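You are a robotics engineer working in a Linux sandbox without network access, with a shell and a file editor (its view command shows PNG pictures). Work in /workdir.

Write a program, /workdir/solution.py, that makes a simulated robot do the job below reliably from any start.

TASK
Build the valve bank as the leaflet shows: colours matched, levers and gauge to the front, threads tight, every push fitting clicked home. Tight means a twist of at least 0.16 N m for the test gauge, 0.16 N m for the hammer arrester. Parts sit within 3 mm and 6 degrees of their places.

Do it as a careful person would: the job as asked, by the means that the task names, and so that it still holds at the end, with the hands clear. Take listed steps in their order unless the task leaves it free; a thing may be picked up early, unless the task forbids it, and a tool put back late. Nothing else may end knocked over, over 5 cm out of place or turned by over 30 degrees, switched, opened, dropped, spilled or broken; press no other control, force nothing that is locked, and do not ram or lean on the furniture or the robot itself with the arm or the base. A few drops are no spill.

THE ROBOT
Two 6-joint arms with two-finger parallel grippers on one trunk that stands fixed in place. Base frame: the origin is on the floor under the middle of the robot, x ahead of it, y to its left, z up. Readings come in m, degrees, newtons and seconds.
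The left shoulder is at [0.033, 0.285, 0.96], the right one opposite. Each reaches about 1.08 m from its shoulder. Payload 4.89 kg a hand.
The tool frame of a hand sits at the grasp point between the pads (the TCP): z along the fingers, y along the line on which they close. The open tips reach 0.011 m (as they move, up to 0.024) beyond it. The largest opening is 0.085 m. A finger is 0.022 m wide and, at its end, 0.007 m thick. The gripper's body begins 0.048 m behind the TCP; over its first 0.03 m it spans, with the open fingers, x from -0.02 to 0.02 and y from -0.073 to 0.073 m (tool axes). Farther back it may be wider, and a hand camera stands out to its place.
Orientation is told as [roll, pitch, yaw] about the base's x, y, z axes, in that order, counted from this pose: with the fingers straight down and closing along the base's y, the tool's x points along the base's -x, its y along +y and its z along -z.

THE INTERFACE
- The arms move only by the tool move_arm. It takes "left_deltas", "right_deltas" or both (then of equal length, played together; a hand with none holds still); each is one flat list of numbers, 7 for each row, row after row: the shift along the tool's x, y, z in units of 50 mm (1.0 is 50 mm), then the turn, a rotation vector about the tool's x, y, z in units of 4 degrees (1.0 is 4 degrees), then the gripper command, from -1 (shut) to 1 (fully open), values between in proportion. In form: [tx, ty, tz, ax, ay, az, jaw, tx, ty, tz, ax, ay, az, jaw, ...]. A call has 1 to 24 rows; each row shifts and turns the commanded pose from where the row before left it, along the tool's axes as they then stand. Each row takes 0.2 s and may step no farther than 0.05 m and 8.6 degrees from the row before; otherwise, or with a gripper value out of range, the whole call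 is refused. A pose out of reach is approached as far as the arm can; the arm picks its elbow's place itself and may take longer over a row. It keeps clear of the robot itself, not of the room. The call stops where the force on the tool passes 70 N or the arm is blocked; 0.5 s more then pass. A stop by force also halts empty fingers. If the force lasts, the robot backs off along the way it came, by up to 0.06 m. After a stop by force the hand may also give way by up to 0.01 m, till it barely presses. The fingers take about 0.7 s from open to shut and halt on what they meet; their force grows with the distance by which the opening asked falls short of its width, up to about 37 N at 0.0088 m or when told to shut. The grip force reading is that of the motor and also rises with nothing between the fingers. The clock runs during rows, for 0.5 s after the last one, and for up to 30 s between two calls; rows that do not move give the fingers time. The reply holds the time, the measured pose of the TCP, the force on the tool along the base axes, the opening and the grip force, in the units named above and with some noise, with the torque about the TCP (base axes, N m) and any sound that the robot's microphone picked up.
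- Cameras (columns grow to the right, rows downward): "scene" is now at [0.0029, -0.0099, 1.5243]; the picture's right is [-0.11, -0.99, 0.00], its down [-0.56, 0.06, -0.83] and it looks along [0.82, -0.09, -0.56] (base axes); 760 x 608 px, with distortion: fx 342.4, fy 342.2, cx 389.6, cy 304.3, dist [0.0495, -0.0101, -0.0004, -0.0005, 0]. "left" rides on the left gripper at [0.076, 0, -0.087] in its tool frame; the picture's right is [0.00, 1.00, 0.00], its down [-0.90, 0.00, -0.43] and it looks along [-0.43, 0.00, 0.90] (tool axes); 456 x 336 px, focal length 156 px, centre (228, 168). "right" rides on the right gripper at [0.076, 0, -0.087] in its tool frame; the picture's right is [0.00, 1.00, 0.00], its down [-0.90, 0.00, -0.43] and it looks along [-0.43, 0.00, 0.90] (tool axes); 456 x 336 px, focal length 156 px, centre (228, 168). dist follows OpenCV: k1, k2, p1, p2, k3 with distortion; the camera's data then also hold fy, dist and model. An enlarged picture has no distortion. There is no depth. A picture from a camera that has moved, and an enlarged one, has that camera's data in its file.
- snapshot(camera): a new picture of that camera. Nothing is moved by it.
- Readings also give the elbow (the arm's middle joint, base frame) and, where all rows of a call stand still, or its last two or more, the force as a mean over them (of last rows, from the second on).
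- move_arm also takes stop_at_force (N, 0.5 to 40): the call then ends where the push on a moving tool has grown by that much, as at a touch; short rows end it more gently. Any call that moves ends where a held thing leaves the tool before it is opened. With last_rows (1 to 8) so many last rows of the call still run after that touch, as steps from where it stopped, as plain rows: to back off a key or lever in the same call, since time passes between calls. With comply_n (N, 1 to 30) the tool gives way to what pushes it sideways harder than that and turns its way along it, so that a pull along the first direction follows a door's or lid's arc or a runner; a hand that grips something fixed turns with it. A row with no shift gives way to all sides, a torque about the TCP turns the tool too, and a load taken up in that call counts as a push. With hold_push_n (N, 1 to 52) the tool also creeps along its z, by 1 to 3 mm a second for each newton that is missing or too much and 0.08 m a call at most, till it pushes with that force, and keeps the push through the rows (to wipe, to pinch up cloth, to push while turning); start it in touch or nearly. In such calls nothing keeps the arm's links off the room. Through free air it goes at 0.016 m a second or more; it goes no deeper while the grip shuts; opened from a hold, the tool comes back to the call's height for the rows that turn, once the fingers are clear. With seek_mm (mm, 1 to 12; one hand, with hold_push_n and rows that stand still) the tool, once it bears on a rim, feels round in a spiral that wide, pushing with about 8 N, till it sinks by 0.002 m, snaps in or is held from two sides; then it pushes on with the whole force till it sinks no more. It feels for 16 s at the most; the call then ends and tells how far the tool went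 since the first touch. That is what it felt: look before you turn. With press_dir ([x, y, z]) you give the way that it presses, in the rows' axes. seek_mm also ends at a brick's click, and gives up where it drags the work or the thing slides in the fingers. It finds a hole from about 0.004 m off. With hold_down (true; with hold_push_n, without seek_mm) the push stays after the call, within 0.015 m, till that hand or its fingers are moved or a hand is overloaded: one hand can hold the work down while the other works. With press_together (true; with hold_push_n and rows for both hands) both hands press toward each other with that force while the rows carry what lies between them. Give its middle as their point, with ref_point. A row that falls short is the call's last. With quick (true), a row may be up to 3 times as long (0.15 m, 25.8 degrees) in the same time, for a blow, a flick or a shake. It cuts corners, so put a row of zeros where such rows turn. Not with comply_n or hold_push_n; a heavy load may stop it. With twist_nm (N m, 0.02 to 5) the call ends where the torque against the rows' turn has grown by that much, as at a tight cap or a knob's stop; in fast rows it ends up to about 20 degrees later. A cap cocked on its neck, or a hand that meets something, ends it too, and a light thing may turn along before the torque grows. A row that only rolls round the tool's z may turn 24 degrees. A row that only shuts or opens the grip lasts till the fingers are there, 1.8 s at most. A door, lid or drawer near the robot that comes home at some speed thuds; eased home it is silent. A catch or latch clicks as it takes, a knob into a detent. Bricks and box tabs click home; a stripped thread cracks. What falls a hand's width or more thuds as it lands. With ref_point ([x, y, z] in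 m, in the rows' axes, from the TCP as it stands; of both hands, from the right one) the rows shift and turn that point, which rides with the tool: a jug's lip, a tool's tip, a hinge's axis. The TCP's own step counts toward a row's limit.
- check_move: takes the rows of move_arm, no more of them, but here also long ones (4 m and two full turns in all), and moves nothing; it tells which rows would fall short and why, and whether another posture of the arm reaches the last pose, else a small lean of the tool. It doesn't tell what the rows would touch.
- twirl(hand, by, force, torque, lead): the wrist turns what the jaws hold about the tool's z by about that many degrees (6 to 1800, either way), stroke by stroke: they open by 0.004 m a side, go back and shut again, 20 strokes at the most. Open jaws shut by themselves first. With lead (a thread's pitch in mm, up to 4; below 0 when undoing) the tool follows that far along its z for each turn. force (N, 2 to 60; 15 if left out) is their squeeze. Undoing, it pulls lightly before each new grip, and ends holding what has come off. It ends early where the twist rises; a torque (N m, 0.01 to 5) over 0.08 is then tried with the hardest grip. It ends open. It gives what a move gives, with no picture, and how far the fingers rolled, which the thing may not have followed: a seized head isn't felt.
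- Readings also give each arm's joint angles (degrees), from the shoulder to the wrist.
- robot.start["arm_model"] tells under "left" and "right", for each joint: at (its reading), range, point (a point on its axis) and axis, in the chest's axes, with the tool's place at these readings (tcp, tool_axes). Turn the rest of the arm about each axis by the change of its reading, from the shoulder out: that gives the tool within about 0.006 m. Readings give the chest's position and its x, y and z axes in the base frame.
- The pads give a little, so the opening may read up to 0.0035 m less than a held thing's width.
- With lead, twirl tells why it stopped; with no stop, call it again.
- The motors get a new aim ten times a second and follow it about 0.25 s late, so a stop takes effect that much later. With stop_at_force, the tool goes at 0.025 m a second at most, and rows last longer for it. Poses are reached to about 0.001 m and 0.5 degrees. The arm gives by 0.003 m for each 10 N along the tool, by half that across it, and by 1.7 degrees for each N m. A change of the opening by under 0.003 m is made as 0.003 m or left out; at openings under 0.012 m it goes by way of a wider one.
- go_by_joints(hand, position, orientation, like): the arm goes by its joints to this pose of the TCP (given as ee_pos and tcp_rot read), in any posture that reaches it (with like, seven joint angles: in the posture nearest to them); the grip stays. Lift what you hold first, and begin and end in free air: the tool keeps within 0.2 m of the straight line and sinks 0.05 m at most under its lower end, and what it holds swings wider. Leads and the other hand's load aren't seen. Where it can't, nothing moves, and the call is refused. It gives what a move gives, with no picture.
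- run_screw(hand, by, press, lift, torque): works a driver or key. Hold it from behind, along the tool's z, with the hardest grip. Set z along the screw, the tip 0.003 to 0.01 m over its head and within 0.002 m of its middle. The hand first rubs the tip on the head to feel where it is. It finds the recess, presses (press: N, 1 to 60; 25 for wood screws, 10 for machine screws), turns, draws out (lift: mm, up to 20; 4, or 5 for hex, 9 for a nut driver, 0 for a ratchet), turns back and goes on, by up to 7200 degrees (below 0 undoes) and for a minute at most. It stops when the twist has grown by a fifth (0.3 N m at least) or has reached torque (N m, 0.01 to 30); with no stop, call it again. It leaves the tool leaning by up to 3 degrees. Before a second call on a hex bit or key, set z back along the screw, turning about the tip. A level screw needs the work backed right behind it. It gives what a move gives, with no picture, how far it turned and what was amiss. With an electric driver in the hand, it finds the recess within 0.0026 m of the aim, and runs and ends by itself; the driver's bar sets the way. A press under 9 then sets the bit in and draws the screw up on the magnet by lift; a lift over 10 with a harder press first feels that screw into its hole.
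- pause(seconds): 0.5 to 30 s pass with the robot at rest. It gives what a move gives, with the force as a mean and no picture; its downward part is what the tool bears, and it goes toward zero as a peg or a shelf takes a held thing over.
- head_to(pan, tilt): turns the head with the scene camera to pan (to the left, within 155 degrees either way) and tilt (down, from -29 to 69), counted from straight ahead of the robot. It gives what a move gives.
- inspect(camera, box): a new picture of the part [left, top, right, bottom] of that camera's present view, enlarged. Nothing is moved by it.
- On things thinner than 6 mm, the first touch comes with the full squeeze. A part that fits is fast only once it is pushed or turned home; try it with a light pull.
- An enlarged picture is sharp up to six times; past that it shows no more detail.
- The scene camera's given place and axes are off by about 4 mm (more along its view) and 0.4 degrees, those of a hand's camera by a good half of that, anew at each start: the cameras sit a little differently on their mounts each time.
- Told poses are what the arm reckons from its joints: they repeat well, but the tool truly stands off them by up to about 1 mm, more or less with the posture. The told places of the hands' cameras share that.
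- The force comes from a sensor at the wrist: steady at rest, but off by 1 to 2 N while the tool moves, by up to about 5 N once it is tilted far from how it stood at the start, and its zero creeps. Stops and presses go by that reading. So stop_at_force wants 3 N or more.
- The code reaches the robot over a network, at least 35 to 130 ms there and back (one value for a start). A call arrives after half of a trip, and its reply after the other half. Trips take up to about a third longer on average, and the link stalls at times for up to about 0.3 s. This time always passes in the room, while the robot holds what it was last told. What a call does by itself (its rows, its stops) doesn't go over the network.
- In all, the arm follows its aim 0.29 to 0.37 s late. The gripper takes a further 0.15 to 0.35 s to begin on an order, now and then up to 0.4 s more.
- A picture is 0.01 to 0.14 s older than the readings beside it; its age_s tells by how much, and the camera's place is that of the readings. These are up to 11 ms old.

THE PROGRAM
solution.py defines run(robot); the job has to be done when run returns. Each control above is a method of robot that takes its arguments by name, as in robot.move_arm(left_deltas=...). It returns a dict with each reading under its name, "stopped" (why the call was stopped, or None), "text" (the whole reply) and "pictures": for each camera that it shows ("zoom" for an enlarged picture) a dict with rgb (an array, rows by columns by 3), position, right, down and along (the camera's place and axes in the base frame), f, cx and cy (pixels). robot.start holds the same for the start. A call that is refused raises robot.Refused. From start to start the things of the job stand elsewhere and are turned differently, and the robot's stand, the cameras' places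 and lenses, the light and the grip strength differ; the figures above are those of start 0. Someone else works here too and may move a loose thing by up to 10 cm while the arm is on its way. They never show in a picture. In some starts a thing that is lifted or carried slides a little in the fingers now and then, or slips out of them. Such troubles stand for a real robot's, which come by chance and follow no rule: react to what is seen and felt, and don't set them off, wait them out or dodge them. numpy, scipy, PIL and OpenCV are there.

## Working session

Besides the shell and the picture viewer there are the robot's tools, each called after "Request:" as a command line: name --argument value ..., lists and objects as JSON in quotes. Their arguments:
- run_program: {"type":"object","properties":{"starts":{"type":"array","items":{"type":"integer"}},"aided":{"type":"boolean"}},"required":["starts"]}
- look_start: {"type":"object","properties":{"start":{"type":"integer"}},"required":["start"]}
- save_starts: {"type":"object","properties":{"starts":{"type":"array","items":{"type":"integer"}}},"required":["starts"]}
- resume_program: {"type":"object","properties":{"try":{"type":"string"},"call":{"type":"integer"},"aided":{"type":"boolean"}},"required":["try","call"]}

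Start 0 reads:
clock: 0.0
left_ee_pos: [0.5279, 0.1889, 1.0758]
left_tcp_rot: [-0.1, 0.0, 0.0]
left_force: [0.0, 0.0, 0.0]
left_moment: [0.0, 0.0, 0.0]
left_gripper_width: 0.0851
left_finger_force: 0.0
left_joint angles: [11.4, 2.4, 0.0, 97.4, 99.8, 89.9, 11.4]
left_elbow: [0.0761, 0.4099, 1.385]
right_ee_pos: [0.5187, -0.2124, 1.0148]
right_tcp_rot: [0.0, 0.0, 0.0]
right_force: [0.0, 0.0, 0.0]
right_moment: [0.0, 0.0, 0.0]
right_gripper_width: 0.0851
right_finger_force: 0.2
right_joint angles: [8.9, 2.0, 0.0, 107.1, 109.1, 90.0, 8.9]
right_elbow: [0.0729, -0.411, 1.3848]
chest position: [-0.0, -0.0001, 0.96]
chest axes: [[1.0, -0.0002, 0.0], [0.0002, 1.0, 0.0], [0.0, 0.0, 1.0]]
head pan, tilt: [-6.3, 34.2]
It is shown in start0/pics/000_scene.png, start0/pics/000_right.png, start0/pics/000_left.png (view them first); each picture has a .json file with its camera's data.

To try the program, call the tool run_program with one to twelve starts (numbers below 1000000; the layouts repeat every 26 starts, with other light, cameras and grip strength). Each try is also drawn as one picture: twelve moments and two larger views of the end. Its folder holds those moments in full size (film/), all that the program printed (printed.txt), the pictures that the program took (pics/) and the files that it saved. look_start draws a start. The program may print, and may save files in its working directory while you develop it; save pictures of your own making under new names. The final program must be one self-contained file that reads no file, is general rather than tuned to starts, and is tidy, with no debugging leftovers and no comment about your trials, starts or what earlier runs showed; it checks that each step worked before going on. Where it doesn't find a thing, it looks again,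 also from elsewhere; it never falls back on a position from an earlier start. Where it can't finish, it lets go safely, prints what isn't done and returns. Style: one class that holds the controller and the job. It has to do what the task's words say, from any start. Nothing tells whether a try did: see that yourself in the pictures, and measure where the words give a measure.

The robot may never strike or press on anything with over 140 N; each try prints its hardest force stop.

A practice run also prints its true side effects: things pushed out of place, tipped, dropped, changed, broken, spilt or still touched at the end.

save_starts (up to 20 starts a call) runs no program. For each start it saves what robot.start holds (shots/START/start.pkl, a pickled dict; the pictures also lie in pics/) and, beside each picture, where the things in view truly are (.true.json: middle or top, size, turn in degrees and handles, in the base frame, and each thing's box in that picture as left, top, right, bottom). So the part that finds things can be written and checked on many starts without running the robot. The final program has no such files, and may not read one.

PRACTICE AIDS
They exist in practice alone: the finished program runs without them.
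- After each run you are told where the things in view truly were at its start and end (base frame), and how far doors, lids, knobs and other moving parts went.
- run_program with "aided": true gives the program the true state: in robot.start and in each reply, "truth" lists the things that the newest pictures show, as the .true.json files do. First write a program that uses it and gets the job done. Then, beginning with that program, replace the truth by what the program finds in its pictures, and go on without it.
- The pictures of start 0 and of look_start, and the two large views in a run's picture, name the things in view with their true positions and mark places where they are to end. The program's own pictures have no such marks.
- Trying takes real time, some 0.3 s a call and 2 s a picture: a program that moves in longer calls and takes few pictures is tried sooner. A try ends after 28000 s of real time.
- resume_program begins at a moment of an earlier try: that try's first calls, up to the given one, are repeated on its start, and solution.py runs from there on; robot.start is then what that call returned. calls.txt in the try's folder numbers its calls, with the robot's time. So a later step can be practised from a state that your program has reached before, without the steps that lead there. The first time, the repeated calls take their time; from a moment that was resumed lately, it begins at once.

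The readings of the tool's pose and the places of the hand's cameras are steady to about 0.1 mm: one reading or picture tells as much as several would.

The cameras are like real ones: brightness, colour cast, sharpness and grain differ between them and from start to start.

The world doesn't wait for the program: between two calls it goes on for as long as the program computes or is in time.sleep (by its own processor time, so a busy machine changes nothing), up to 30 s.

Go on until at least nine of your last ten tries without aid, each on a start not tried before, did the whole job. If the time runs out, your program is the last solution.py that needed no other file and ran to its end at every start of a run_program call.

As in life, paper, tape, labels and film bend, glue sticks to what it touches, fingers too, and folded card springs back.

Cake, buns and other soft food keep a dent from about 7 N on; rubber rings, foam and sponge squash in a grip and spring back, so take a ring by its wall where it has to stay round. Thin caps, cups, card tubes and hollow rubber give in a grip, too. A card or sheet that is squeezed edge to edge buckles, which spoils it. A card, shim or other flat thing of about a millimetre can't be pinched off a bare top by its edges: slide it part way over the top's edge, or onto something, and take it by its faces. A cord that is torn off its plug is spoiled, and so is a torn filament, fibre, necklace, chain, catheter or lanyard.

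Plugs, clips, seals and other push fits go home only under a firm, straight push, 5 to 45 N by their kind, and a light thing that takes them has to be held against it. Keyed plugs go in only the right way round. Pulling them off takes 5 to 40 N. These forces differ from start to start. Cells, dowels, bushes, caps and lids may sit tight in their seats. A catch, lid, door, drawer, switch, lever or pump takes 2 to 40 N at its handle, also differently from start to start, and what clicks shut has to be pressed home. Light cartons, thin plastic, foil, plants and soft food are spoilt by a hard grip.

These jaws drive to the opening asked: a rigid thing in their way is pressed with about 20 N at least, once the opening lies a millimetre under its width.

```bash
cd /workdir; ls -laR . | head -50; cat start0/pics/*.json; nproc; free -g; python3 -V
```

```text
.:
total 16
drwxr-xr-x  4 agent agent 4096 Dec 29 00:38 .
drwxr-xr-x 22 root  root  4096 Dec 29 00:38 ..
drwxr-xr-x  2 agent agent 4096 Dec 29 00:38 pics
drwxr-xr-x  3 agent agent 4096 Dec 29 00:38 start0

./pics:
total 8
drwxr-xr-x 2 agent agent 4096 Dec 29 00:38 .
drwxr-xr-x 4 agent agent 4096 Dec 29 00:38 ..

./start0:
total 12
drwxr-xr-x 3 agent agent 4096 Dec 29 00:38 .
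drwxr-xr-x 4 agent agent 4096 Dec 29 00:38 ..
drwxr-xr-x 2 agent agent 4096 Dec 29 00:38 pics

./start0/pics:
total 1116
drwxr-xr-x 2 agent agent   4096 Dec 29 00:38 .
drwxr-xr-x 3 agent agent   4096 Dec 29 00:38 ..
-rw-r--r-- 1 agent agent    195 Jan  1  1970 000_left.json
-rw-r--r-- 1 agent agent 316020 Jan  1  1970 000_left.png
-rw-r--r-- 1 agent agent    196 Jan  1  1970 000_right.json
-rw-r--r-- 1 agent agent 239719 Jan  1  1970 000_right.png
-rw-r--r-- 1 agent agent    280 Jan  1  1970 000_scene.json
-rw-r--r-- 1 agent agent 560177 Jan  1  1970 000_scene.png
{"position": [0.452, 0.1893, 1.1637], "right": [0.001, 1.0, -0.0012], "down": [0.9033, -0.0004, 0.4291], "along": [0.4291, -0.0015, -0.9033], "f": 156.3, "cx": 228.0, "cy": 168.0, "age_s": 0.041}{"position": [0.4425, -0.2128, 1.1013], "right": [0.0012, 1.0, 0.0009], "down": [0.9024, -0.0016, 0.4308], "along": [0.4308, 0.0003, -0.9024], "f": 156.3, "cx": 228.0, "cy": 168.0, "age_s": 0.035}{"position": [0.0029, -0.0099, 1.5243], "right": [-0.1106, -0.9939, 0.0], "down": [-0.5591, 0.0622, -0.8267], "along": [0.8217, -0.0914, -0.5626], "f": 342.4, "cx": 389.6, "cy": 304.3, "fy": 342.2, "dist": [0.0495, -0.0101, -0.0004, -0.0005, 0], "model": "radial", "age_s": 0.026}2
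               total        used        free      shared  buff/cache   available
Mem:               3           0           3           0           0           3
Swap:              0           0           0
Python 3.13.15
```

View /workdir/start0/pics/000_scene.png

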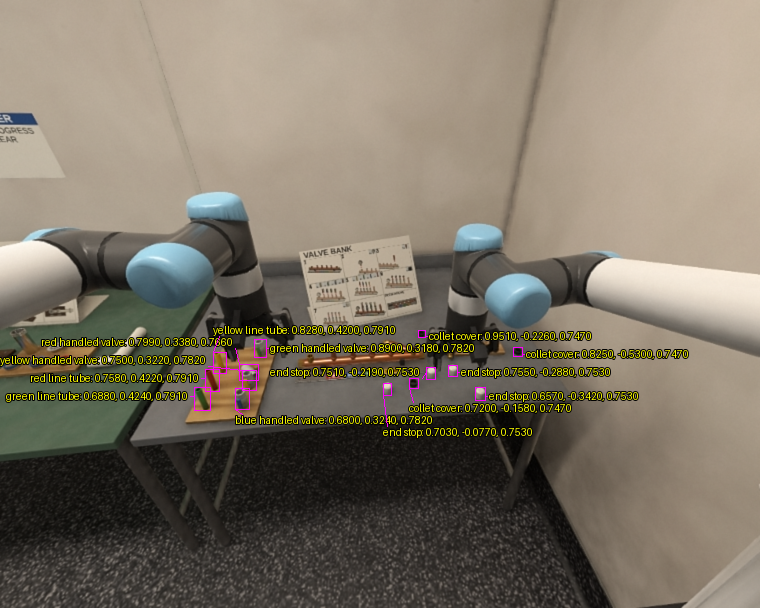

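View /workdir/start0/pics/000_right.png

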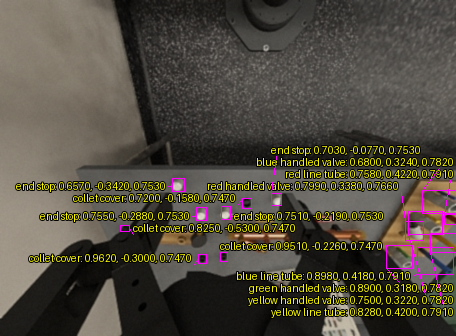

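View /workdir/start0/pics/000_left.png

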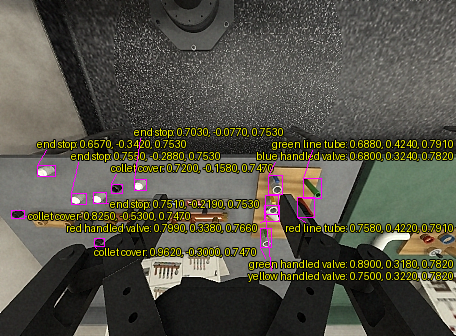

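Request:
save_starts --starts '[0,1,2,3,4,5,6,7,8,9,10,11,12]'

```text
shots/0: start.pkl, pics/000_scene.true.json, pics/000_right.true.json, pics/000_left.true.json
shots/1: start.pkl, pics/000_scene.true.json, pics/000_right.true.json, pics/000_left.true.json
shots/2: start.pkl, pics/000_scene.true.json, pics/000_right.true.json, pics/000_left.true.json
shots/3: start.pkl, pics/000_scene.true.json, pics/000_right.true.json, pics/000_left.true.json
shots/4: start.pkl, pics/000_scene.true.json, pics/000_right.true.json, pics/000_left.true.json
shots/5: start.pkl, pics/000_scene.true.json, pics/000_right.true.json, pics/000_left.true.json
shots/6: start.pkl, pics/000_scene.true.json, pics/000_right.true.json, pics/000_left.true.json
shots/7: start.pkl, pics/000_scene.true.json, pics/000_right.true.json, pics/000_left.true.json
shots/8: start.pkl, pics/000_scene.true.json, pics/000_right.true.json, pics/000_left.true.json
shots/9: start.pkl, pics/000_scene.true.json, pics/000_right.true.json, pics/000_left.true.json
shots/10: start.pkl, pics/000_scene.true.json, pics/000_right.true.json, pics/000_left.true.json
shots/11: start.pkl, pics/000_scene.true.json, pics/000_right.true.json, pics/000_left.true.json
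shots/12: start.pkl, pics/000_scene.true.json, pics/000_right.true.json, pics/000_left.true.json
```

Request:
look_start --start 1

```text
clock: 0.0
left_ee_pos: [0.6119, 0.256, 1.0692]
left_tcp_rot: [0.0, 0.0, 0.0]
left_force: [0.0, 0.0, 0.0]
left_moment: [0.0, 0.0, 0.0]
left_gripper_width: 0.0853
left_finger_force: 0.1
left_joint angles: [3.1, 10.0, 0.0, 89.9, 99.8, 90.0, 3.1]
left_elbow: [0.1329, 0.4091, 1.379]
right_ee_pos: [0.6393, -0.282, 1.0625]
right_tcp_rot: [0.0, 0.0, 0.0]
right_force: [0.0, 0.0, 0.0]
right_moment: [0.0, 0.0, 0.0]
right_gripper_width: 0.0853
right_finger_force: 0.0
right_joint angles: [0.4, 12.9, 0.0, 87.4, 100.2, 90.0, 0.4]
right_elbow: [0.1551, -0.412, 1.374]
chest position: [-0.0, 0.0, 0.9599]
chest axes: [[1.0, -0.0002, 0.0], [0.0002, 1.0, 0.0], [0.0, 0.0, 1.0]]
head pan, tilt: [-2.5, 35.8]
pictures: runs/002_start1/pics/000_scene.png, runs/002_start1/pics/000_right.png, runs/002_start1/pics/000_left.png
```

```bash
cd /workdir; ls -R shots/0; cat shots/0/pics/000_scene.true.json; python3 -c "
import pickle
d=pickle.load(open('shots/0/start.pkl','rb'))
for k,v in d.items():
    if k=='pictures':
        for c,p in v.items(): print(c,{a:(b if a!='rgb' else b.shape) for a,b in p.items()})
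    else: print(k,':',v)
"
```

```text
shots/0:
pics
start.pkl

shots/0/pics:
000_left.json
000_left.png
000_left.true.json
000_right.json
000_right.png
000_right.true.json
000_scene.json
000_scene.png
000_scene.true.json
{"time_s": 0.0, "things": [{"name": "collet cover", "centre": [0.951, -0.226, 0.747], "size": [0.025, 0.025, 0.014], "yaw": 158.0, "tilt": 0, "foot_top_z": [0.74, 0.754], "box": [418, 330, 425, 337]}, {"name": "collet cover", "centre": [0.825, -0.53, 0.747], "size": [0.025, 0.025, 0.014], "yaw": -129.0, "tilt": 0, "foot_top_z": [0.74, 0.754], "box": [513, 347, 522, 356]}, {"name": "collet cover", "centre": [0.72, -0.158, 0.747], "size": [0.025, 0.025, 0.014], "yaw": -2.0, "tilt": 0, "foot_top_z": [0.74, 0.754], "box": [409, 378, 418, 388]}, {"name": "collet cover", "centre": [0.962, -0.3, 0.747], "size": [0.025, 0.025, 0.014], "yaw": 127.0, "tilt": 0, "foot_top_z": [0.74, 0.754]}, {"name": "red handled valve", "centre": [0.799, 0.338, 0.766], "size": [0.027, 0.038, 0.056], "yaw": 131.0, "tilt": 90, "foot_top_z": [0.746, 0.785], "box": [239, 364, 258, 380]}, {"name": "red line tube", "centre": [0.758, 0.422, 0.791], "size": [0.016, 0.015, 0.075], "yaw": -92.0, "tilt": 0, "foot_top_z": [0.754, 0.829], "box": [205, 369, 219, 391]}, {"name": "end stop", "centre": [0.755, -0.288, 0.753], "size": [0.025, 0.025, 0.027], "yaw": -24.0, "tilt": 0, "foot_top_z": [0.74, 0.767], "box": [448, 365, 457, 376]}, {"name": "blue handled valve", "centre": [0.68, 0.324, 0.782], "size": [0.027, 0.038, 0.056], "yaw": -92.0, "tilt": 0, "foot_top_z": [0.754, 0.81], "box": [235, 388, 249, 409]}, {"name": "blue line tube", "centre": [0.898, 0.418, 0.791], "size": [0.016, 0.015, 0.075], "yaw": -92.0, "tilt": 0, "foot_top_z": [0.754, 0.829]}, {"name": "end stop", "centre": [0.657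, -0.342, 0.753], "size": [0.025, 0.025, 0.027], "yaw": -104.0, "tilt": 0, "foot_top_z": [0.74, 0.767], "box": [475, 387, 485, 400]}, {"name": "green handled valve", "centre": [0.89, 0.318, 0.782], "size": [0.027, 0.038, 0.056], "yaw": -92.0, "tilt": 0, "foot_top_z": [0.754, 0.81], "box": [254, 339, 266, 357]}, {"name": "green line tube", "centre": [0.688, 0.424, 0.791], "size": [0.016, 0.015, 0.075], "yaw": -92.0, "tilt": 0, "foot_top_z": [0.754, 0.829], "box": [194, 387, 210, 410]}, {"name": "end stop", "centre": [0.703, -0.077, 0.753], "size": [0.025, 0.025, 0.027], "yaw": 7.0, "tilt": 0, "foot_top_z": [0.74, 0.767], "box": [383, 383, 391, 395]}, {"name": "yellow handled valve", "centre": [0.75, 0.322, 0.782], "size": [0.027, 0.038, 0.056], "yaw": -92.0, "tilt": 0, "foot_top_z": [0.754, 0.81], "box": [242, 370, 256, 390]}, {"name": "yellow line tube", "centre": [0.828, 0.42, 0.791], "size": [0.016, 0.015, 0.075], "yaw": -92.0, "tilt": 0, "foot_top_z": [0.754, 0.829], "box": [213, 352, 226, 373]}, {"name": "end stop", "centre": [0.751, -0.219, 0.753], "size": [0.025, 0.025, 0.027], "yaw": -35.0, "tilt": 0, "foot_top_z": [0.74, 0.767], "box": [426, 367, 435, 379]}]}stopped : None
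text : clock: 0.0
left_ee_pos: [0.5279, 0.1889, 1.0758]
left_tcp_rot: [-0.1, 0.0, 0.0]
left_force: [0.0, 0.0, 0.0]
left_moment: [0.0, 0.0, 0.0]
left_gripper_width: 0.0851
left_finger_force: 0.0
left_joint angles: [11.4, 2.4, 0.0, 97.4, 99.8, 89.9, 11.4]
left_elbow: [0.0761, 0.4099, 1.385]
right_ee_pos: [0.5187, -0.2124, 1.0148]
right_tcp_rot: [0.0, 0.0, 0.0]
right_force: [0.0, 0.0, 0.0]
right_moment: [0.0, 0.0, 0.0]
right_gripper_width: 0.0851
right_finger_force: 0.2
right_joint angles: [8.9, 2.0, 0.0, 107.1, 109.1, 90.0, 8.9]
right_elbow: [0.0729, -0.411, 1.3848]
chest position: [-0.0, -0.0001, 0.96]
chest axes: [[1.0, -0.0002, 0.0], [0.0002, 1.0, 0.0], [0.0, 0.0, 1.0]]
head pan, tilt: [-6.3, 34.2]
clock : 0.0
left_ee_pos : [0.5279, 0.1889, 1.0758]
left_tcp_rot : [-0.1, 0.0, 0.0]
left_force : [0.0, 0.0, 0.0]
left_moment : [0.0, 0.0, 0.0]
left_gripper_width : 0.0851
left_finger_force : 0.0
left_joint angles : [11.4, 2.4, 0.0, 97.4, 99.8, 89.9, 11.4]
left_elbow : [0.0761, 0.4099, 1.385]
right_ee_pos : [0.5187, -0.2124, 1.0148]
right_tcp_rot : [0.0, 0.0, 0.0]
right_force : [0.0, 0.0, 0.0]
right_moment : [0.0, 0.0, 0.0]
right_gripper_width : 0.0851
right_finger_force : 0.2
right_joint angles : [8.9, 2.0, 0.0, 107.1, 109.1, 90.0, 8.9]
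right_elbow : [0.0729, -0.411, 1.3848]
chest position : [-0.0, -0.0001, 0.96]
chest axes : [[1.0, -0.0002, 0.0], [0.0002, 1.0, 0.0], [0.0, 0.0, 1.0]]
head pan, tilt : [-6.3, 34.2]
scene {'position': array([ 0.0029, -0.0099,  1.5243]), 'right': array([-0.1106, -0.9939,  0.    ]), 'down': array([-0.5591,  0.0622, -0.8267]), 'along': array([ 0.8217, -0.0914, -0.5626]), 'f': 342.4, 'cx': 389.6, 'cy': 304.3, 'fy': 342.2, 'dist': array([ 0.0495, -0.0101, -0.0004, -0.0005,  0.    ]), 'model': 'radial', 'age_s': 0.026, 'rgb': (608, 760, 3)}
right {'position': array([ 0.4425, -0.2128,  1.1013]), 'right': array([1.2e-03, 1.0e+00, 9.0e-04]), 'down': array([ 0.9024, -0.0016,  0.4308]), 'along': array([ 4.308e-01,  3.000e-04, -9.024e-01]), 'f': 156.3, 'cx': 228.0, 'cy': 168.0, 'age_s': 0.035, 'rgb': (336, 456, 3)}
left {'position': array([0.452 , 0.1893, 1.1637]), 'right': array([ 0.001 ,  1.    , -0.0012]), 'down': array([ 9.033e-01, -4.000e-04,  4.291e-01]), 'along': array([ 0.4291, -0.0015, -0.9033]), 'f': 156.3, 'cx': 228.0, 'cy': 168.0, 'age_s': 0.041, 'rgb': (336, 456, 3)}
arm_model : {'left': {'at': [11.36, 2.41, 0.0, 97.42, 99.82, 89.9, 11.38], 'range': [[-170.0, 170.0], [-95.0, 112.0], [0.0, 0.0], [2.0, 164.0], [-66.0, 273.0], [-170.0, 170.0], [-175.0, 175.0]], 'point': [[0.06, 0.42, 0.0], [0.0328, 0.2847, 0.0], [0.0328, 0.2847, 0.0], [0.0762, 0.4096, 0.4246], [0.4549, 0.3335, 0.3577], [0.4298, 0.209, 0.3577], [0.5278, 0.1892, 0.2577]], 'axis': [[0.0, 0.0, -1.0], [0.197, 0.9804, 0.0], [0.0, 0.0, 0.0], [0.197, 0.9804, 0.0], [-0.197, -0.9804, 0.0], [0.9804, -0.197, -0.0002], [0.0006, 0.0016, 1.0]], 'slides': [False, False, False, False, False, False, False], 'tcp': [0.5277, 0.1889, 0.1156], 'tool_axes': [[-1.0, -0.0004, 0.0006], [-0.0004, 1.0, -0.0016], [-0.0006, -0.0016, -1.0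]]}, 'right': {'at': [8.91, 2.0, 0.0, 107.07, 109.12, 89.97, 8.91], 'range': [[-170.0, 170.0], [-95.0, 112.0], [0.0, 0.0], [2.0, 164.0], [-66.0, 273.0], [-170.0, 170.0], [-175.0, 175.0]], 'point': [[0.06, -0.42, 0.0], [0.0386, -0.2837, 0.0], [0.0386, -0.2837, 0.0], [0.0736, -0.4108, 0.4247], [0.4396, -0.3534, 0.2967], [0.4199, -0.2279, 0.2967], [0.5188, -0.2124, 0.1968]], 'axis': [[0.0, 0.0, 1.0], [-0.1549, 0.9879, 0.0], [0.0, 0.0, 0.0], [-0.1549, 0.9879, 0.0], [0.1549, -0.9879, 0.0], [-0.9879, -0.1549, -0.0009], [0.0008, 0.0006, -1.0]], 'slides': [False, False, False, False, False, False, False], 'tcp': [0.5189, -0.2123, 0.0547], 'tool_axes': [[-1.0, -0.0001, -0.0008], [-0.0001, 1.0, 0.0006], [0.0008, 0.0006, -1.0]]}}
```

View /workdir/runs/002_start1/pics/000_scene.png

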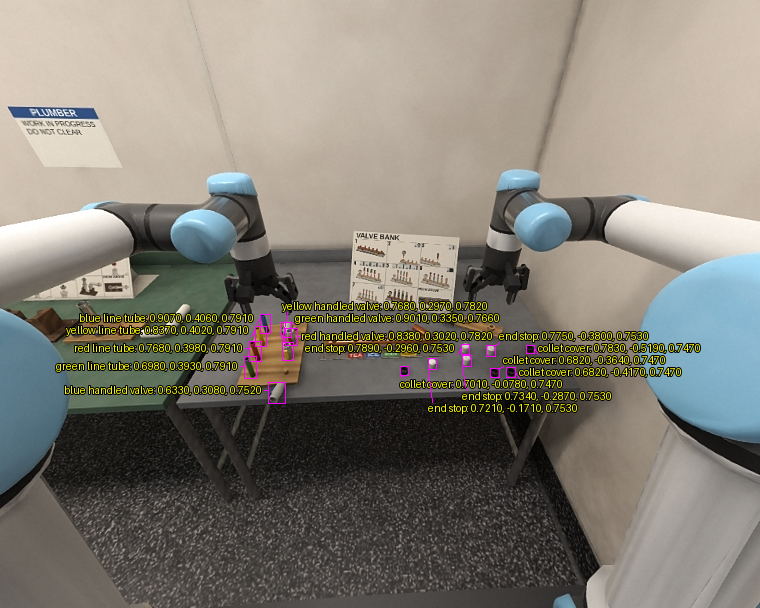

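```bash
cd /workdir; python3 -c "
import pickle, numpy as np, cv2
ims=[]
for s in range(12):
    d=pickle.load(open(f'shots/{s}/start.pkl','rb'))
    im=d['pictures']['scene']['rgb'][190:460,150:630]
    im=cv2.resize(im,None,fx=1.3,fy=1.3,interpolation=cv2.INTER_CUBIC)
    cv2.putText(im,str(s),(5,20),0,0.7,(255,0,0),2)
    ims.append(im)
    print(s,d['left_ee_pos'],d['right_ee_pos'],d['head pan, tilt'],d['chest position'],d['pictures']['scene']['position'],d['pictures']['scene']['f'],d['pictures']['left']['f'])
m=np.vstack([np.hstack(ims[i*3:i*3+3]) for i in range(4)])
cv2.imwrite('pics/m.png',m[:,:,::-1])
"
python3 -c "
import json
for s in range(13):
    th={}
    for c in ['scene','left','right']:
        for t in json.load(open(f'shots/{s}/pics/000_{c}.true.json'))['things']:
            th[(t['name'],tuple(t['centre']))]=t
    print('---',s)
    for k in sorted(th):
        t=th[k]; print('  ',t['name'],t['centre'],t['size'],t['yaw'],t['tilt'],t['foot_top_z'], {a:b for a,b in t.items() if a not in ('name','centre','size','yaw','tilt','foot_top_z','box')})
" | head -120
```

```text
0 [0.5279, 0.1889, 1.0758] [0.5187, -0.2124, 1.0148] [-6.3, 34.2] [-0.0, -0.0001, 0.96] [ 0.0029 -0.0099  1.5243] 342.4 156.3
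1 [0.6119, 0.256, 1.0692] [0.6393, -0.282, 1.0625] [-2.5, 35.8] [-0.0, 0.0, 0.9599] [ 0.0025 -0.0039  1.522 ] 317.3 156.3
2 [0.6168, 0.3475, 1.0924] [0.648, -0.241, 1.0069] [-0.3, 43.1] [-0.0001, -0.0001, 0.96] [-2.3000e-03 -5.0000e-04  1.5109e+00] 372.5 156.3
3 [0.6284, 0.0449, 1.006] [0.4882, -0.3431, 1.059] [-10.1, 42.7] [0.0, 0.0, 0.9601] [-0.0033 -0.0147  1.5115] 351.3 156.3
4 [0.4154, 0.5753, 1.0736] [0.576, -0.2755, 1.0108] [-11.2, 50.0] [0.0002, -0.0, 0.96] [-0.0097 -0.0151  1.5011] 347.0 156.3
5 [0.4073, 0.6141, 1.019] [0.5548, -0.2909, 1.07] [0.7, 45.7] [-0.0001, -0.0001, 0.9599] [-4.3000e-03  1.0000e-03  1.5072e+00] 295.7 156.3
6 [0.5396, 0.1511, 1.0255] [0.6235, -0.372, 1.1147] [-7.7, 40.3] [0.0, 0.0, 0.9601] [-1.100e-03 -1.140e-02  1.515e+00] 315.8 156.3
7 [0.5803, 0.1607, 1.0887] [0.6398, -0.3722, 1.0517] [-8.0, 32.7] [-0.0, -0.0001, 0.9599] [ 0.0034 -0.0125  1.5267] 329.6 156.3
8 [0.4009, 0.6313, 1.0177] [0.5261, -0.1936, 1.0594] [-0.2, 43.4] [-0.0001, 0.0, 0.9602] [-2.5000e-03 -3.0000e-04  1.5104e+00] 285.7 156.3
9 [0.6871, 0.29, 1.008] [0.6227, -0.2386, 1.037] [-2.9, 42.4] [0.0001, 0.0001, 0.9602] [-0.0018 -0.0043  1.512 ] 312.3 156.3
10 [0.4163, 0.5736, 1.1423] [0.6378, -0.3019, 1.0317] [-8.3, 42.6] [-0.0001, -0.0001, 0.9599] [-0.0028 -0.0121  1.5116] 317.6 156.3
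11 [0.6096, 0.2447, 1.1098] [0.5801, -0.2761, 1.0301] [-6.6, 43.2] [-0.0, 0.0, 0.96] [-0.003  -0.0096  1.5107] 321.3 156.3
--- 0
   blue handled valve [0.68, 0.324, 0.782] [0.027, 0.038, 0.056] -92.0 0 [0.754, 0.81] {}
   blue line tube [0.898, 0.418, 0.791] [0.016, 0.015, 0.075] -92.0 0 [0.754, 0.829] {}
   collet cover [0.72, -0.158, 0.747] [0.025, 0.025, 0.014] -2.0 0 [0.74, 0.754] {}
   collet cover [0.825, -0.53, 0.747] [0.025, 0.025, 0.014] -129.0 0 [0.74, 0.754] {}
   collet cover [0.951, -0.226, 0.747] [0.025, 0.025, 0.014] 158.0 0 [0.74, 0.754] {}
   collet cover [0.962, -0.3, 0.747] [0.025, 0.025, 0.014] 127.0 0 [0.74, 0.754] {}
   end stop [0.657, -0.342, 0.753] [0.025, 0.025, 0.027] -104.0 0 [0.74, 0.767] {}
   end stop [0.703, -0.077, 0.753] [0.025, 0.025, 0.027] 7.0 0 [0.74, 0.767] {}
   end stop [0.751, -0.219, 0.753] [0.025, 0.025, 0.027] -35.0 0 [0.74, 0.767] {}
   end stop [0.755, -0.288, 0.753] [0.025, 0.025, 0.027] -24.0 0 [0.74, 0.767] {}
   green handled valve [0.89, 0.318, 0.782] [0.027, 0.038, 0.056] -92.0 0 [0.754, 0.81] {}
   green line tube [0.688, 0.424, 0.791] [0.016, 0.015, 0.075] -92.0 0 [0.754, 0.829] {}
   red handled valve [0.799, 0.338, 0.766] [0.027, 0.038, 0.056] 131.0 90 [0.746, 0.785] {}
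   red line tube [0.758, 0.422, 0.791] [0.016, 0.015, 0.075] -92.0 0 [0.754, 0.829] {}
   yellow handled valve [0.75, 0.322, 0.782] [0.027, 0.038, 0.056] -92.0 0 [0.754, 0.81] {}
   yellow line tube [0.828, 0.42, 0.791] [0.016, 0.015, 0.075] -92.0 0 [0.754, 0.829] {}
--- 1
   blue handled valve [0.633, 0.308, 0.752] [0.027, 0.038, 0.056] 79.0 90 [0.732, 0.771] {}
   blue line tube [0.907, 0.406, 0.791] [0.016, 0.015, 0.075] -87.0 0 [0.754, 0.829] {}
   collet cover [0.682, -0.417, 0.747] [0.025, 0.025, 0.014] -148.0 0 [0.74, 0.754] {}
   collet cover [0.682, -0.364, 0.747] [0.025, 0.025, 0.014] 66.0 0 [0.74, 0.754] {}
   collet cover [0.701, -0.078, 0.747] [0.025, 0.025, 0.014] -138.0 0 [0.74, 0.754] {}
   collet cover [0.783, -0.519, 0.747] [0.025, 0.025, 0.014] 31.0 0 [0.74, 0.754] {}
   end stop [0.721, -0.171, 0.753] [0.025, 0.025, 0.027] -117.0 0 [0.74, 0.767] {}
   end stop [0.734, -0.287, 0.753] [0.025, 0.025, 0.027] -139.0 0 [0.74, 0.767] {}
   end stop [0.775, -0.38, 0.753] [0.025, 0.025, 0.027] -7.0 0 [0.74, 0.767] {}
   end stop [0.789, -0.296, 0.753] [0.025, 0.025, 0.027] 30.0 0 [0.74, 0.767] {}
   green handled valve [0.901, 0.335, 0.766] [0.027, 0.038, 0.056] 100.0 90 [0.746, 0.785] {}
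   green line tube [0.698, 0.393, 0.791] [0.016, 0.015, 0.075] -87.0 0 [0.754, 0.829] {}
   red handled valve [0.838, 0.302, 0.782] [0.027, 0.038, 0.056] -87.0 0 [0.754, 0.81] {}
   red line tube [0.768, 0.398, 0.791] [0.016, 0.015, 0.075] -87.0 0 [0.754, 0.829] {}
   yellow handled valve [0.768, 0.297, 0.782] [0.027, 0.038, 0.056] -87.0 0 [0.754, 0.81] {}
   yellow line tube [0.837, 0.402, 0.791] [0.016, 0.015, 0.075] -87.0 0 [0.754, 0.829] {}
--- 2
   blue handled valve [0.749, 0.401, 0.782] [0.027, 0.038, 0.056] -82.0 0 [0.754, 0.81] {}
   blue line tube [0.948, 0.531, 0.791] [0.016, 0.015, 0.075] -82.0 0 [0.754, 0.829] {}
   collet cover [0.705, -0.173, 0.747] [0.025, 0.025, 0.014] -89.0 0 [0.74, 0.754] {}
   collet cover [0.748, -0.189, 0.747] [0.025, 0.025, 0.014] -172.0 0 [0.74, 0.754] {}
   collet cover [0.75, -0.261, 0.747] [0.025, 0.025, 0.014] -43.0 0 [0.74, 0.754] {}
   collet cover [0.772, -0.394, 0.747] [0.025, 0.025, 0.014] -29.0 0 [0.74, 0.754] {}
   end stop [0.708, -0.452, 0.753] [0.025, 0.025, 0.027] -36.0 0 [0.74, 0.767] {}
   end stop [0.924, -0.135, 0.753] [0.025, 0.025, 0.027] -125.0 0 [0.74, 0.767] {}
   end stop [0.942, 0.041, 0.753] [0.025, 0.025, 0.027] -100.0 0 [0.74, 0.767] {}
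   end stop [0.964, -0.187, 0.753] [0.025, 0.025, 0.027] 28.0 0 [0.74, 0.767] {}
   green handled valve [0.957, 0.432, 0.782] [0.027, 0.038, 0.056] -82.0 0 [0.754, 0.81] {}
   green line tube [0.74, 0.501, 0.791] [0.016, 0.015, 0.075] -82.0 0 [0.754, 0.829] {}
   red handled valve [0.888, 0.421, 0.782] [0.027, 0.038, 0.056] -82.0 0 [0.754, 0.81] {}
   red line tube [0.809, 0.511, 0.791] [0.016, 0.015, 0.075] -82.0 0 [0.754, 0.829] {}
   yellow handled valve [0.818, 0.411, 0.782] [0.027, 0.038, 0.056] -82.0 0 [0.754, 0.81] {}
   yellow line tube [0.878, 0.521, 0.791] [0.016, 0.015, 0.075] -82.0 0 [0.754, 0.829] {}
--- 3
   blue handled valve [0.743, 0.159, 0.759] [0.027, 0.038, 0.056] -148.0 109 [0.732, 0.786] {}
   blue line tube [1.012, 0.276, 0.791] [0.016, 0.015, 0.075] -91.0 0 [0.754, 0.829] {}
   collet cover [0.65, -0.271, 0.747] [0.025, 0.025, 0.014] -120.0 0 [0.74, 0.754] {}
   collet cover [0.66, -0.531, 0.747] [0.025, 0.025, 0.014] -174.0 0 [0.74, 0.754] {}
   collet cover [0.88, -0.601, 0.747] [0.025, 0.025, 0.014] -18.0 0 [0.74, 0.754] {}
   collet cover [0.923, -0.146, 0.747] [0.025, 0.025, 0.014] 125.0 0 [0.74, 0.754] {}
   end stop [0.705, -0.599, 0.753] [0.025, 0.025, 0.027] 20.0 0 [0.74, 0.767] {}
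   end stop [0.863, -0.382, 0.753] [0.025, 0.025, 0.027] 91.0 0 [0.74, 0.767] {}
   end stop [0.941, -0.589, 0.753] [0.025, 0.025, 0.027] -110.0 0 [0.74, 0.767] {}
   end stop [1.003, -0.407, 0.753] [0.025, 0.025, 0.027] 158.0 0 [0.74, 0.767] {}
   green handled valve [0.986, 0.155, 0.766] [0.027, 0.038, 0.056] -159.0 90 [0.746, 0.785] {}
   green line tube [0.803, 0.28, 0.791] [0.016, 0.015, 0.075] -91.0 0 [0.754, 0.829] {}
   red handled valve [0.936, 0.178, 0.782] [0.027, 0.038, 0.056] -91.0 0 [0.754, 0.81] {}
   red line tube [0.873, 0.279, 0.791] [0.016, 0.015, 0.075] -91.0 0 [0.754, 0.829] {}
   yellow handled valve [0.866, 0.179, 0.782] [0.027, 0.038, 0.056] -91.0 0 [0.754, 0.81] {}
   yellow line tube [0.943, 0.277, 0.791] [0.016, 0.015, 0.075] -91.0 0 [0.754, 0.829] {}
--- 4
   blue handled valve [0.768, 0.203, 0.766] [0.027, 0.038, 0.056] 148.0 90 [0.746, 0.785] {}
   blue line tube [1.007, 0.306, 0.791] [0.016, 0.015, 0.075] -87.0 0 [0.754, 0.829] {}
   collet cover [0.651, -0.485, 0.747] [0.025, 0.025, 0.014] -167.0 0 [0.74, 0.754] {}
   collet cover [0.667, -0.067, 0.747] [0.025, 0.025, 0.014] 28.0 0 [0.74, 0.754] {}
   collet cover [0.716, -0.275, 0.747] [0.025, 0.025, 0.014] -46.0 0 [0.74, 0.754] {}
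   collet cover [0.764, -0.625, 0.747] [0.025, 0.025, 0.014] 51.0 0 [0.74, 0.754] {}
   end stop [0.752, -0.37, 0.753] [0.025, 0.025, 0.027] 164.0 0 [0.74, 0.767] {}
   end stop [0.756, -0.5, 0.753] [0.025, 0.025, 0.027] -47.0 0 [0.74, 0.767] {}
   end stop [0.957, -0.163, 0.753] [0.025, 0.025, 0.027] 163.0 0 [0.74, 0.767] {}
   green handled valve [1.007, 0.206, 0.782] [0.027, 0.038, 0.056] -87.0 0 [0.754, 0.81] {}
   green line tube [0.798, 0.296, 0.791] [0.016, 0.015, 0.075] -87.0 0 [0.754, 0.829] {}
   red handled valve [0.937, 0.202, 0.782] [0.027, 0.038, 0.056] -87.0 0 [0.754, 0.81] {}
   red line tube [0.867, 0.299, 0.791] [0.016, 0.015, 0.075] -87.0 0 [0.754, 0.829] {}
   test gauge [0.894, -0.338, 0.751] [0.05, 0.022, 0.071] -176.0 90 [0.74, 0.762] {}
   yellow handled valve [0.867, 0.199, 0.782] [0.027, 0.038, 0.056] -87.0 0 [0.754, 0.81] {}
   yellow line tube [0.937, 0.302, 0.791] [0.016, 0.015, 0.075] -87.0 0 [0.754, 0.829] {}
--- 5
   blue handled valve [0.664, 0.404, 0.755] [0.027, 0.038, 0.056] 175.0 90 [0.736, 0.775] {}
   blue line tube [0.941, 0.441, 0.791] [0.016, 0.015, 0.075] -102.0 0 [0.754, 0.829] {}
   collet cover [0.666, -0.134, 0.747] [0.025, 0.025, 0.014] -40.0 0 [0.74, 0.754] {}
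   collet cover [0.718, -0.315, 0.747] [0.025, 0.025, 0.014] 50.0 0 [0.74, 0.754] {}
   collet cover [0.727, 0.088, 0.747] [0.025, 0.025, 0.014] -103.0 0 [0.74, 0.754] {}
   collet cover [0.91, -0.306, 0.747] [0.025, 0.025, 0.014] 83.0 0 [0.74, 0.754] {}
   end stop [0.68, -0.208, 0.753] [0.025, 0.025, 0.027] -67.0 0 [0.74, 0.767] {}
   end stop [0.73, -0.26, 0.753] [0.025, 0.025, 0.027] 108.0 0 [0.74, 0.767] {}
   end stop [0.747, -0.384, 0.753] [0.025, 0.025, 0.027] 160.0 0 [0.74, 0.767] {}
   end stop [0.896, -0.094, 0.753] [0.025, 0.025, 0.027] -163.0 0 [0.74, 0.767] {}
   green handled valve [0.915, 0.345, 0.782] [0.027, 0.038, 0.056] -102.0 0 [0.754, 0.81] {}
   green line tube [0.735, 0.484, 0.791] [0.016, 0.015, 0.075] -102.0 0 [0.754, 0.829] {}
   red handled valve [0.846, 0.359, 0.782] [0.027, 0.038, 0.056] -102.0 0 [0.754, 0.81] {}
   red line tube [0.803, 0.47, 0.791] [0.016, 0.015, 0.075] -102.0 0 [0.754, 0.829] {}
   yellow handled valve [0.778, 0.373, 0.782] [0.027, 0.038, 0.056] -102.0 0 [0.754, 0.81] {}
   yellow line tube [0.872, 0.456, 0.791] [0.016, 0.015, 0.075] -102.0 0 [0.754, 0.829] {}
--- 6
   blue handled valve [0.648, 0.213, 0.752] [0.027, 0.038, 0.056] 8.0 90 [0.732, 0.771] {}
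   blue line tube [1.023, 0.343, 0.791] [0.016, 0.015, 0.075] -99.0 0 [0.754, 0.829] {}
   collet cover [0.916, -0.237, 0.747] [0.025, 0.025, 0.014] 48.0 0 [0.74, 0.754] {}
   collet cover [0.942, -0.014, 0.747] [0.025, 0.025, 0.014] -48.0 0 [0.74, 0.754] {}
   collet cover [0.946, -0.562, 0.747] [0.025, 0.025, 0.014] 2.0 0 [0.74, 0.754] {}
   collet cover [0.96, -0.389, 0.747] [0.025, 0.025, 0.014] -102.0 0 [0.74, 0.754] {}
   end stop [0.705, -0.196, 0.753] [0.025, 0.025, 0.027] -155.0 0 [0.74, 0.767] {}
   end stop [0.716, -0.093, 0.753] [0.025, 0.025, 0.027] 127.0 0 [0.74, 0.767] {}
   end stop [0.73, -0.579, 0.753] [0.025, 0.025, 0.027] -48.0 0 [0.74, 0.767] {}
   end stop [0.768, -0.442, 0.753] [0.025, 0.025, 0.027] -51.0 0 [0.74, 0.767] {}
   green handled valve [0.971, 0.248, 0.766] [0.027, 0.038, 0.056] 146.0 90 [0.749, 0.783] {}
   green line tube [0.815, 0.376, 0.791] [0.016, 0.015, 0.075] -99.0 0 [0.754, 0.829] {}
   red handled valve [0.932, 0.256, 0.782] [0.027, 0.038, 0.056] -99.0 0 [0.754, 0.81] {}
   red line tube [0.884, 0.365, 0.791] [0.016, 0.015, 0.075] -99.0 0 [0.754, 0.829] {}
   yellow handled valve [0.843, 0.241, 0.766] [0.027, 0.038, 0.056] -158.0 90 [0.746, 0.785] {}
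   yellow line tube [0.953, 0.354, 0.791] [0.016, 0.015, 0.075] -99.0 0 [0.754, 0.829] {}
--- 7Exception ignored on flushing sys.stdout:
BrokenPipeError: [Errno 32] Broken pipe
```

View /workdir/pics/m.png

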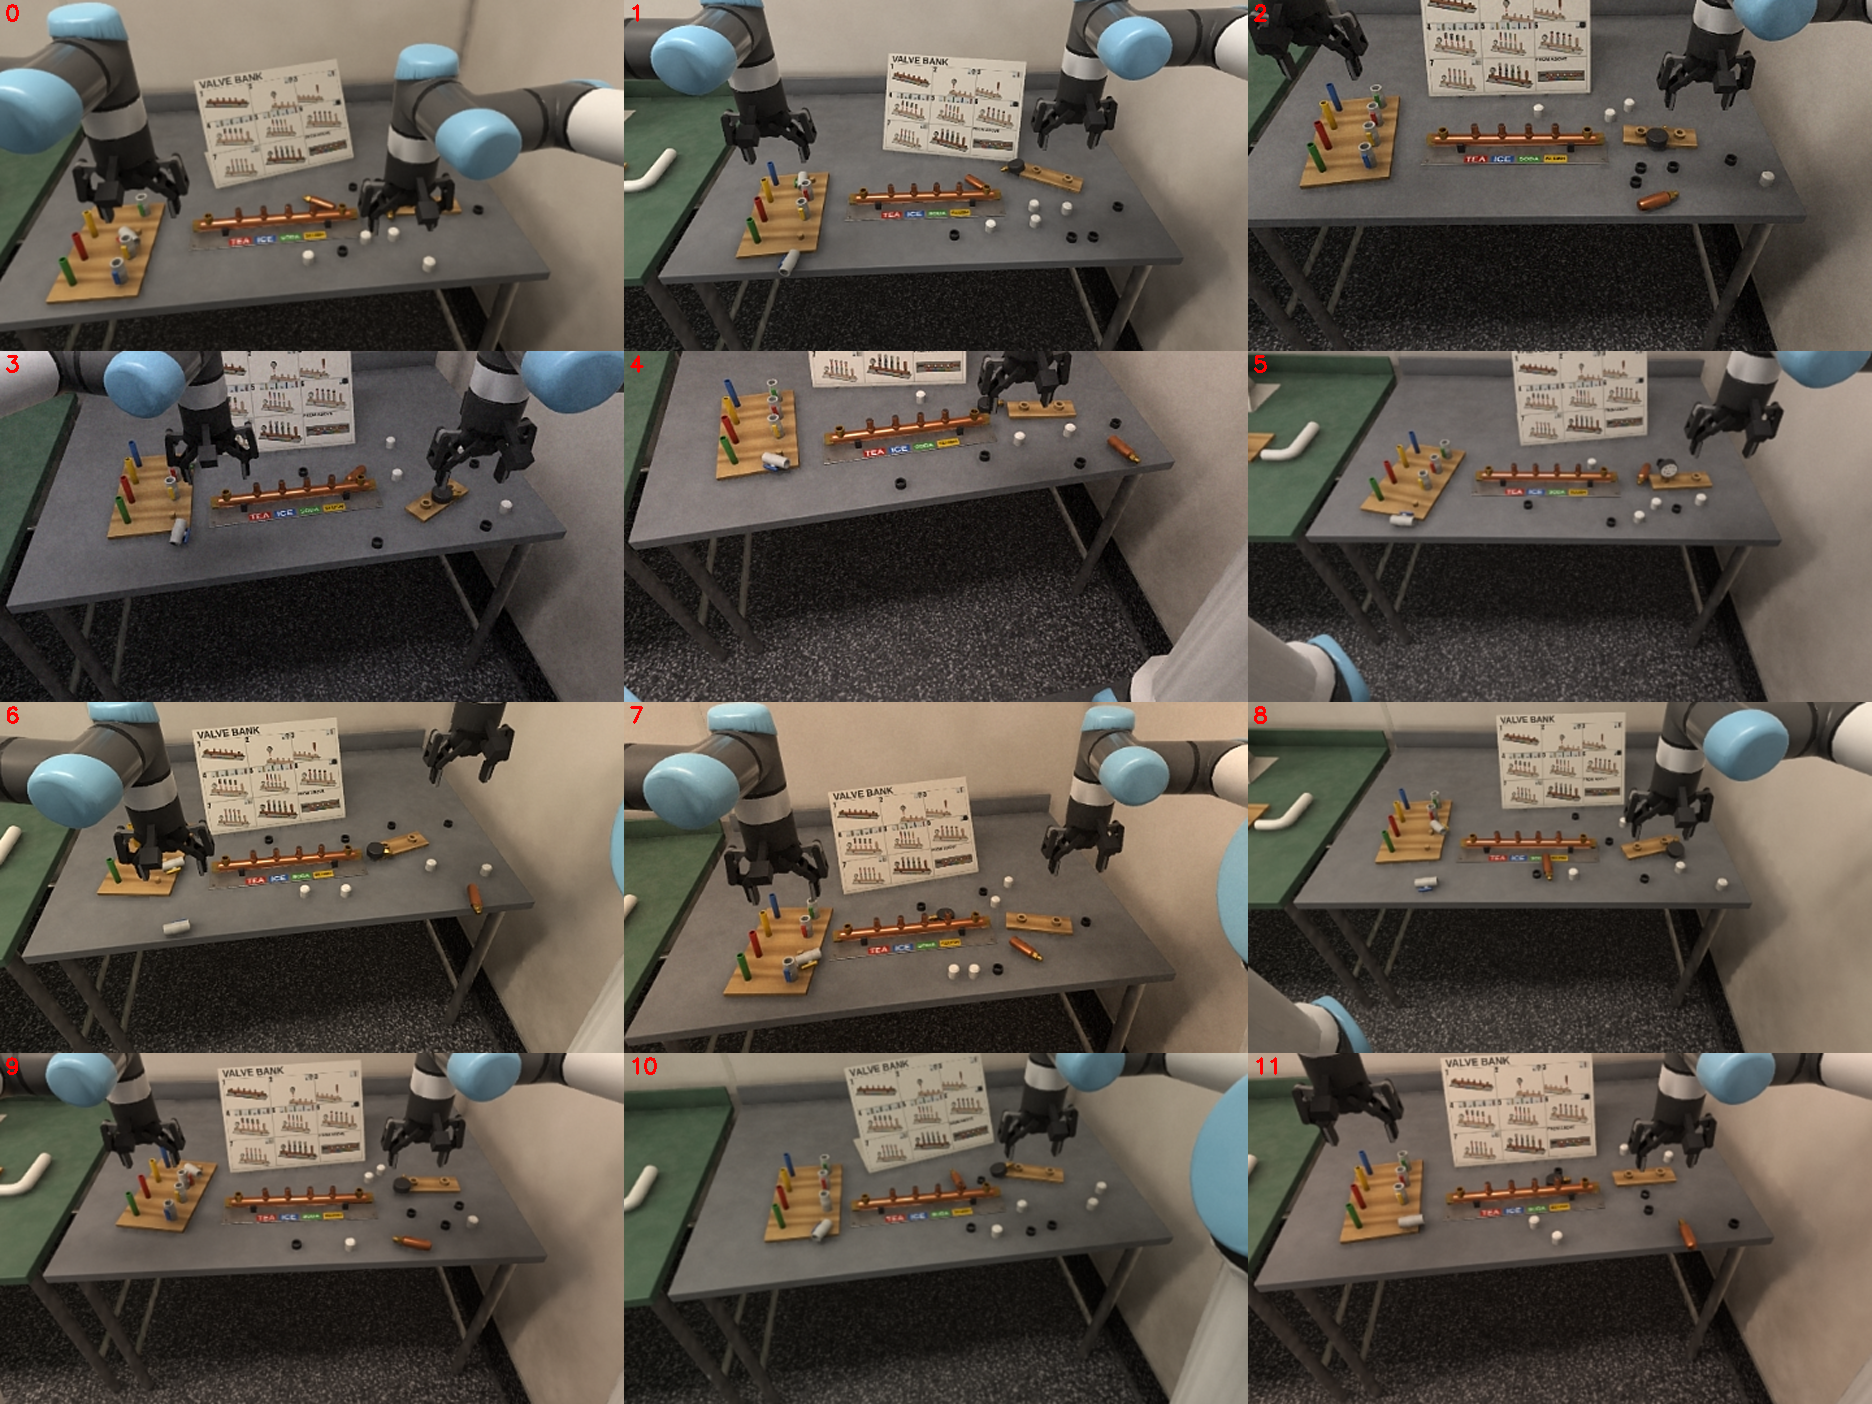

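```bash
cd /workdir; cat > solution.py <<'EOF'
import numpy as np, pickle
def run(robot):
    r = robot.inspect(camera="scene", box=[345,225,465,315])
    print(r['text'])
    print({k:v for k,v in r['pictures']['zoom'].items() if k!='rgb'}, r['pictures']['zoom']['rgb'].shape)
    r = robot.inspect(camera="scene", box=[350,236,405,276])
    r = robot.inspect(camera="scene", box=[405,236,462,276])
    r = robot.inspect(camera="scene", box=[348,262,405,306])
    r = robot.inspect(camera="scene", box=[403,266,462,312])
    r = robot.inspect(camera="scene", box=[315,310,455,370])
    r = robot.inspect(camera="scene", box=[230,310,320,410])
    r = robot.inspect(camera="scene", box=[430,300,540,380])
    print(r['text'])
    r = robot.snapshot(camera="scene")
    print(r.keys(), r.get('truth'))
    r = robot.move_arm(left_deltas=[0,0,0.5,0,0,0,1]*2)
    print(r.keys(), r['text'], r['pictures'].keys())
EOF
```

```text
(no output)
```

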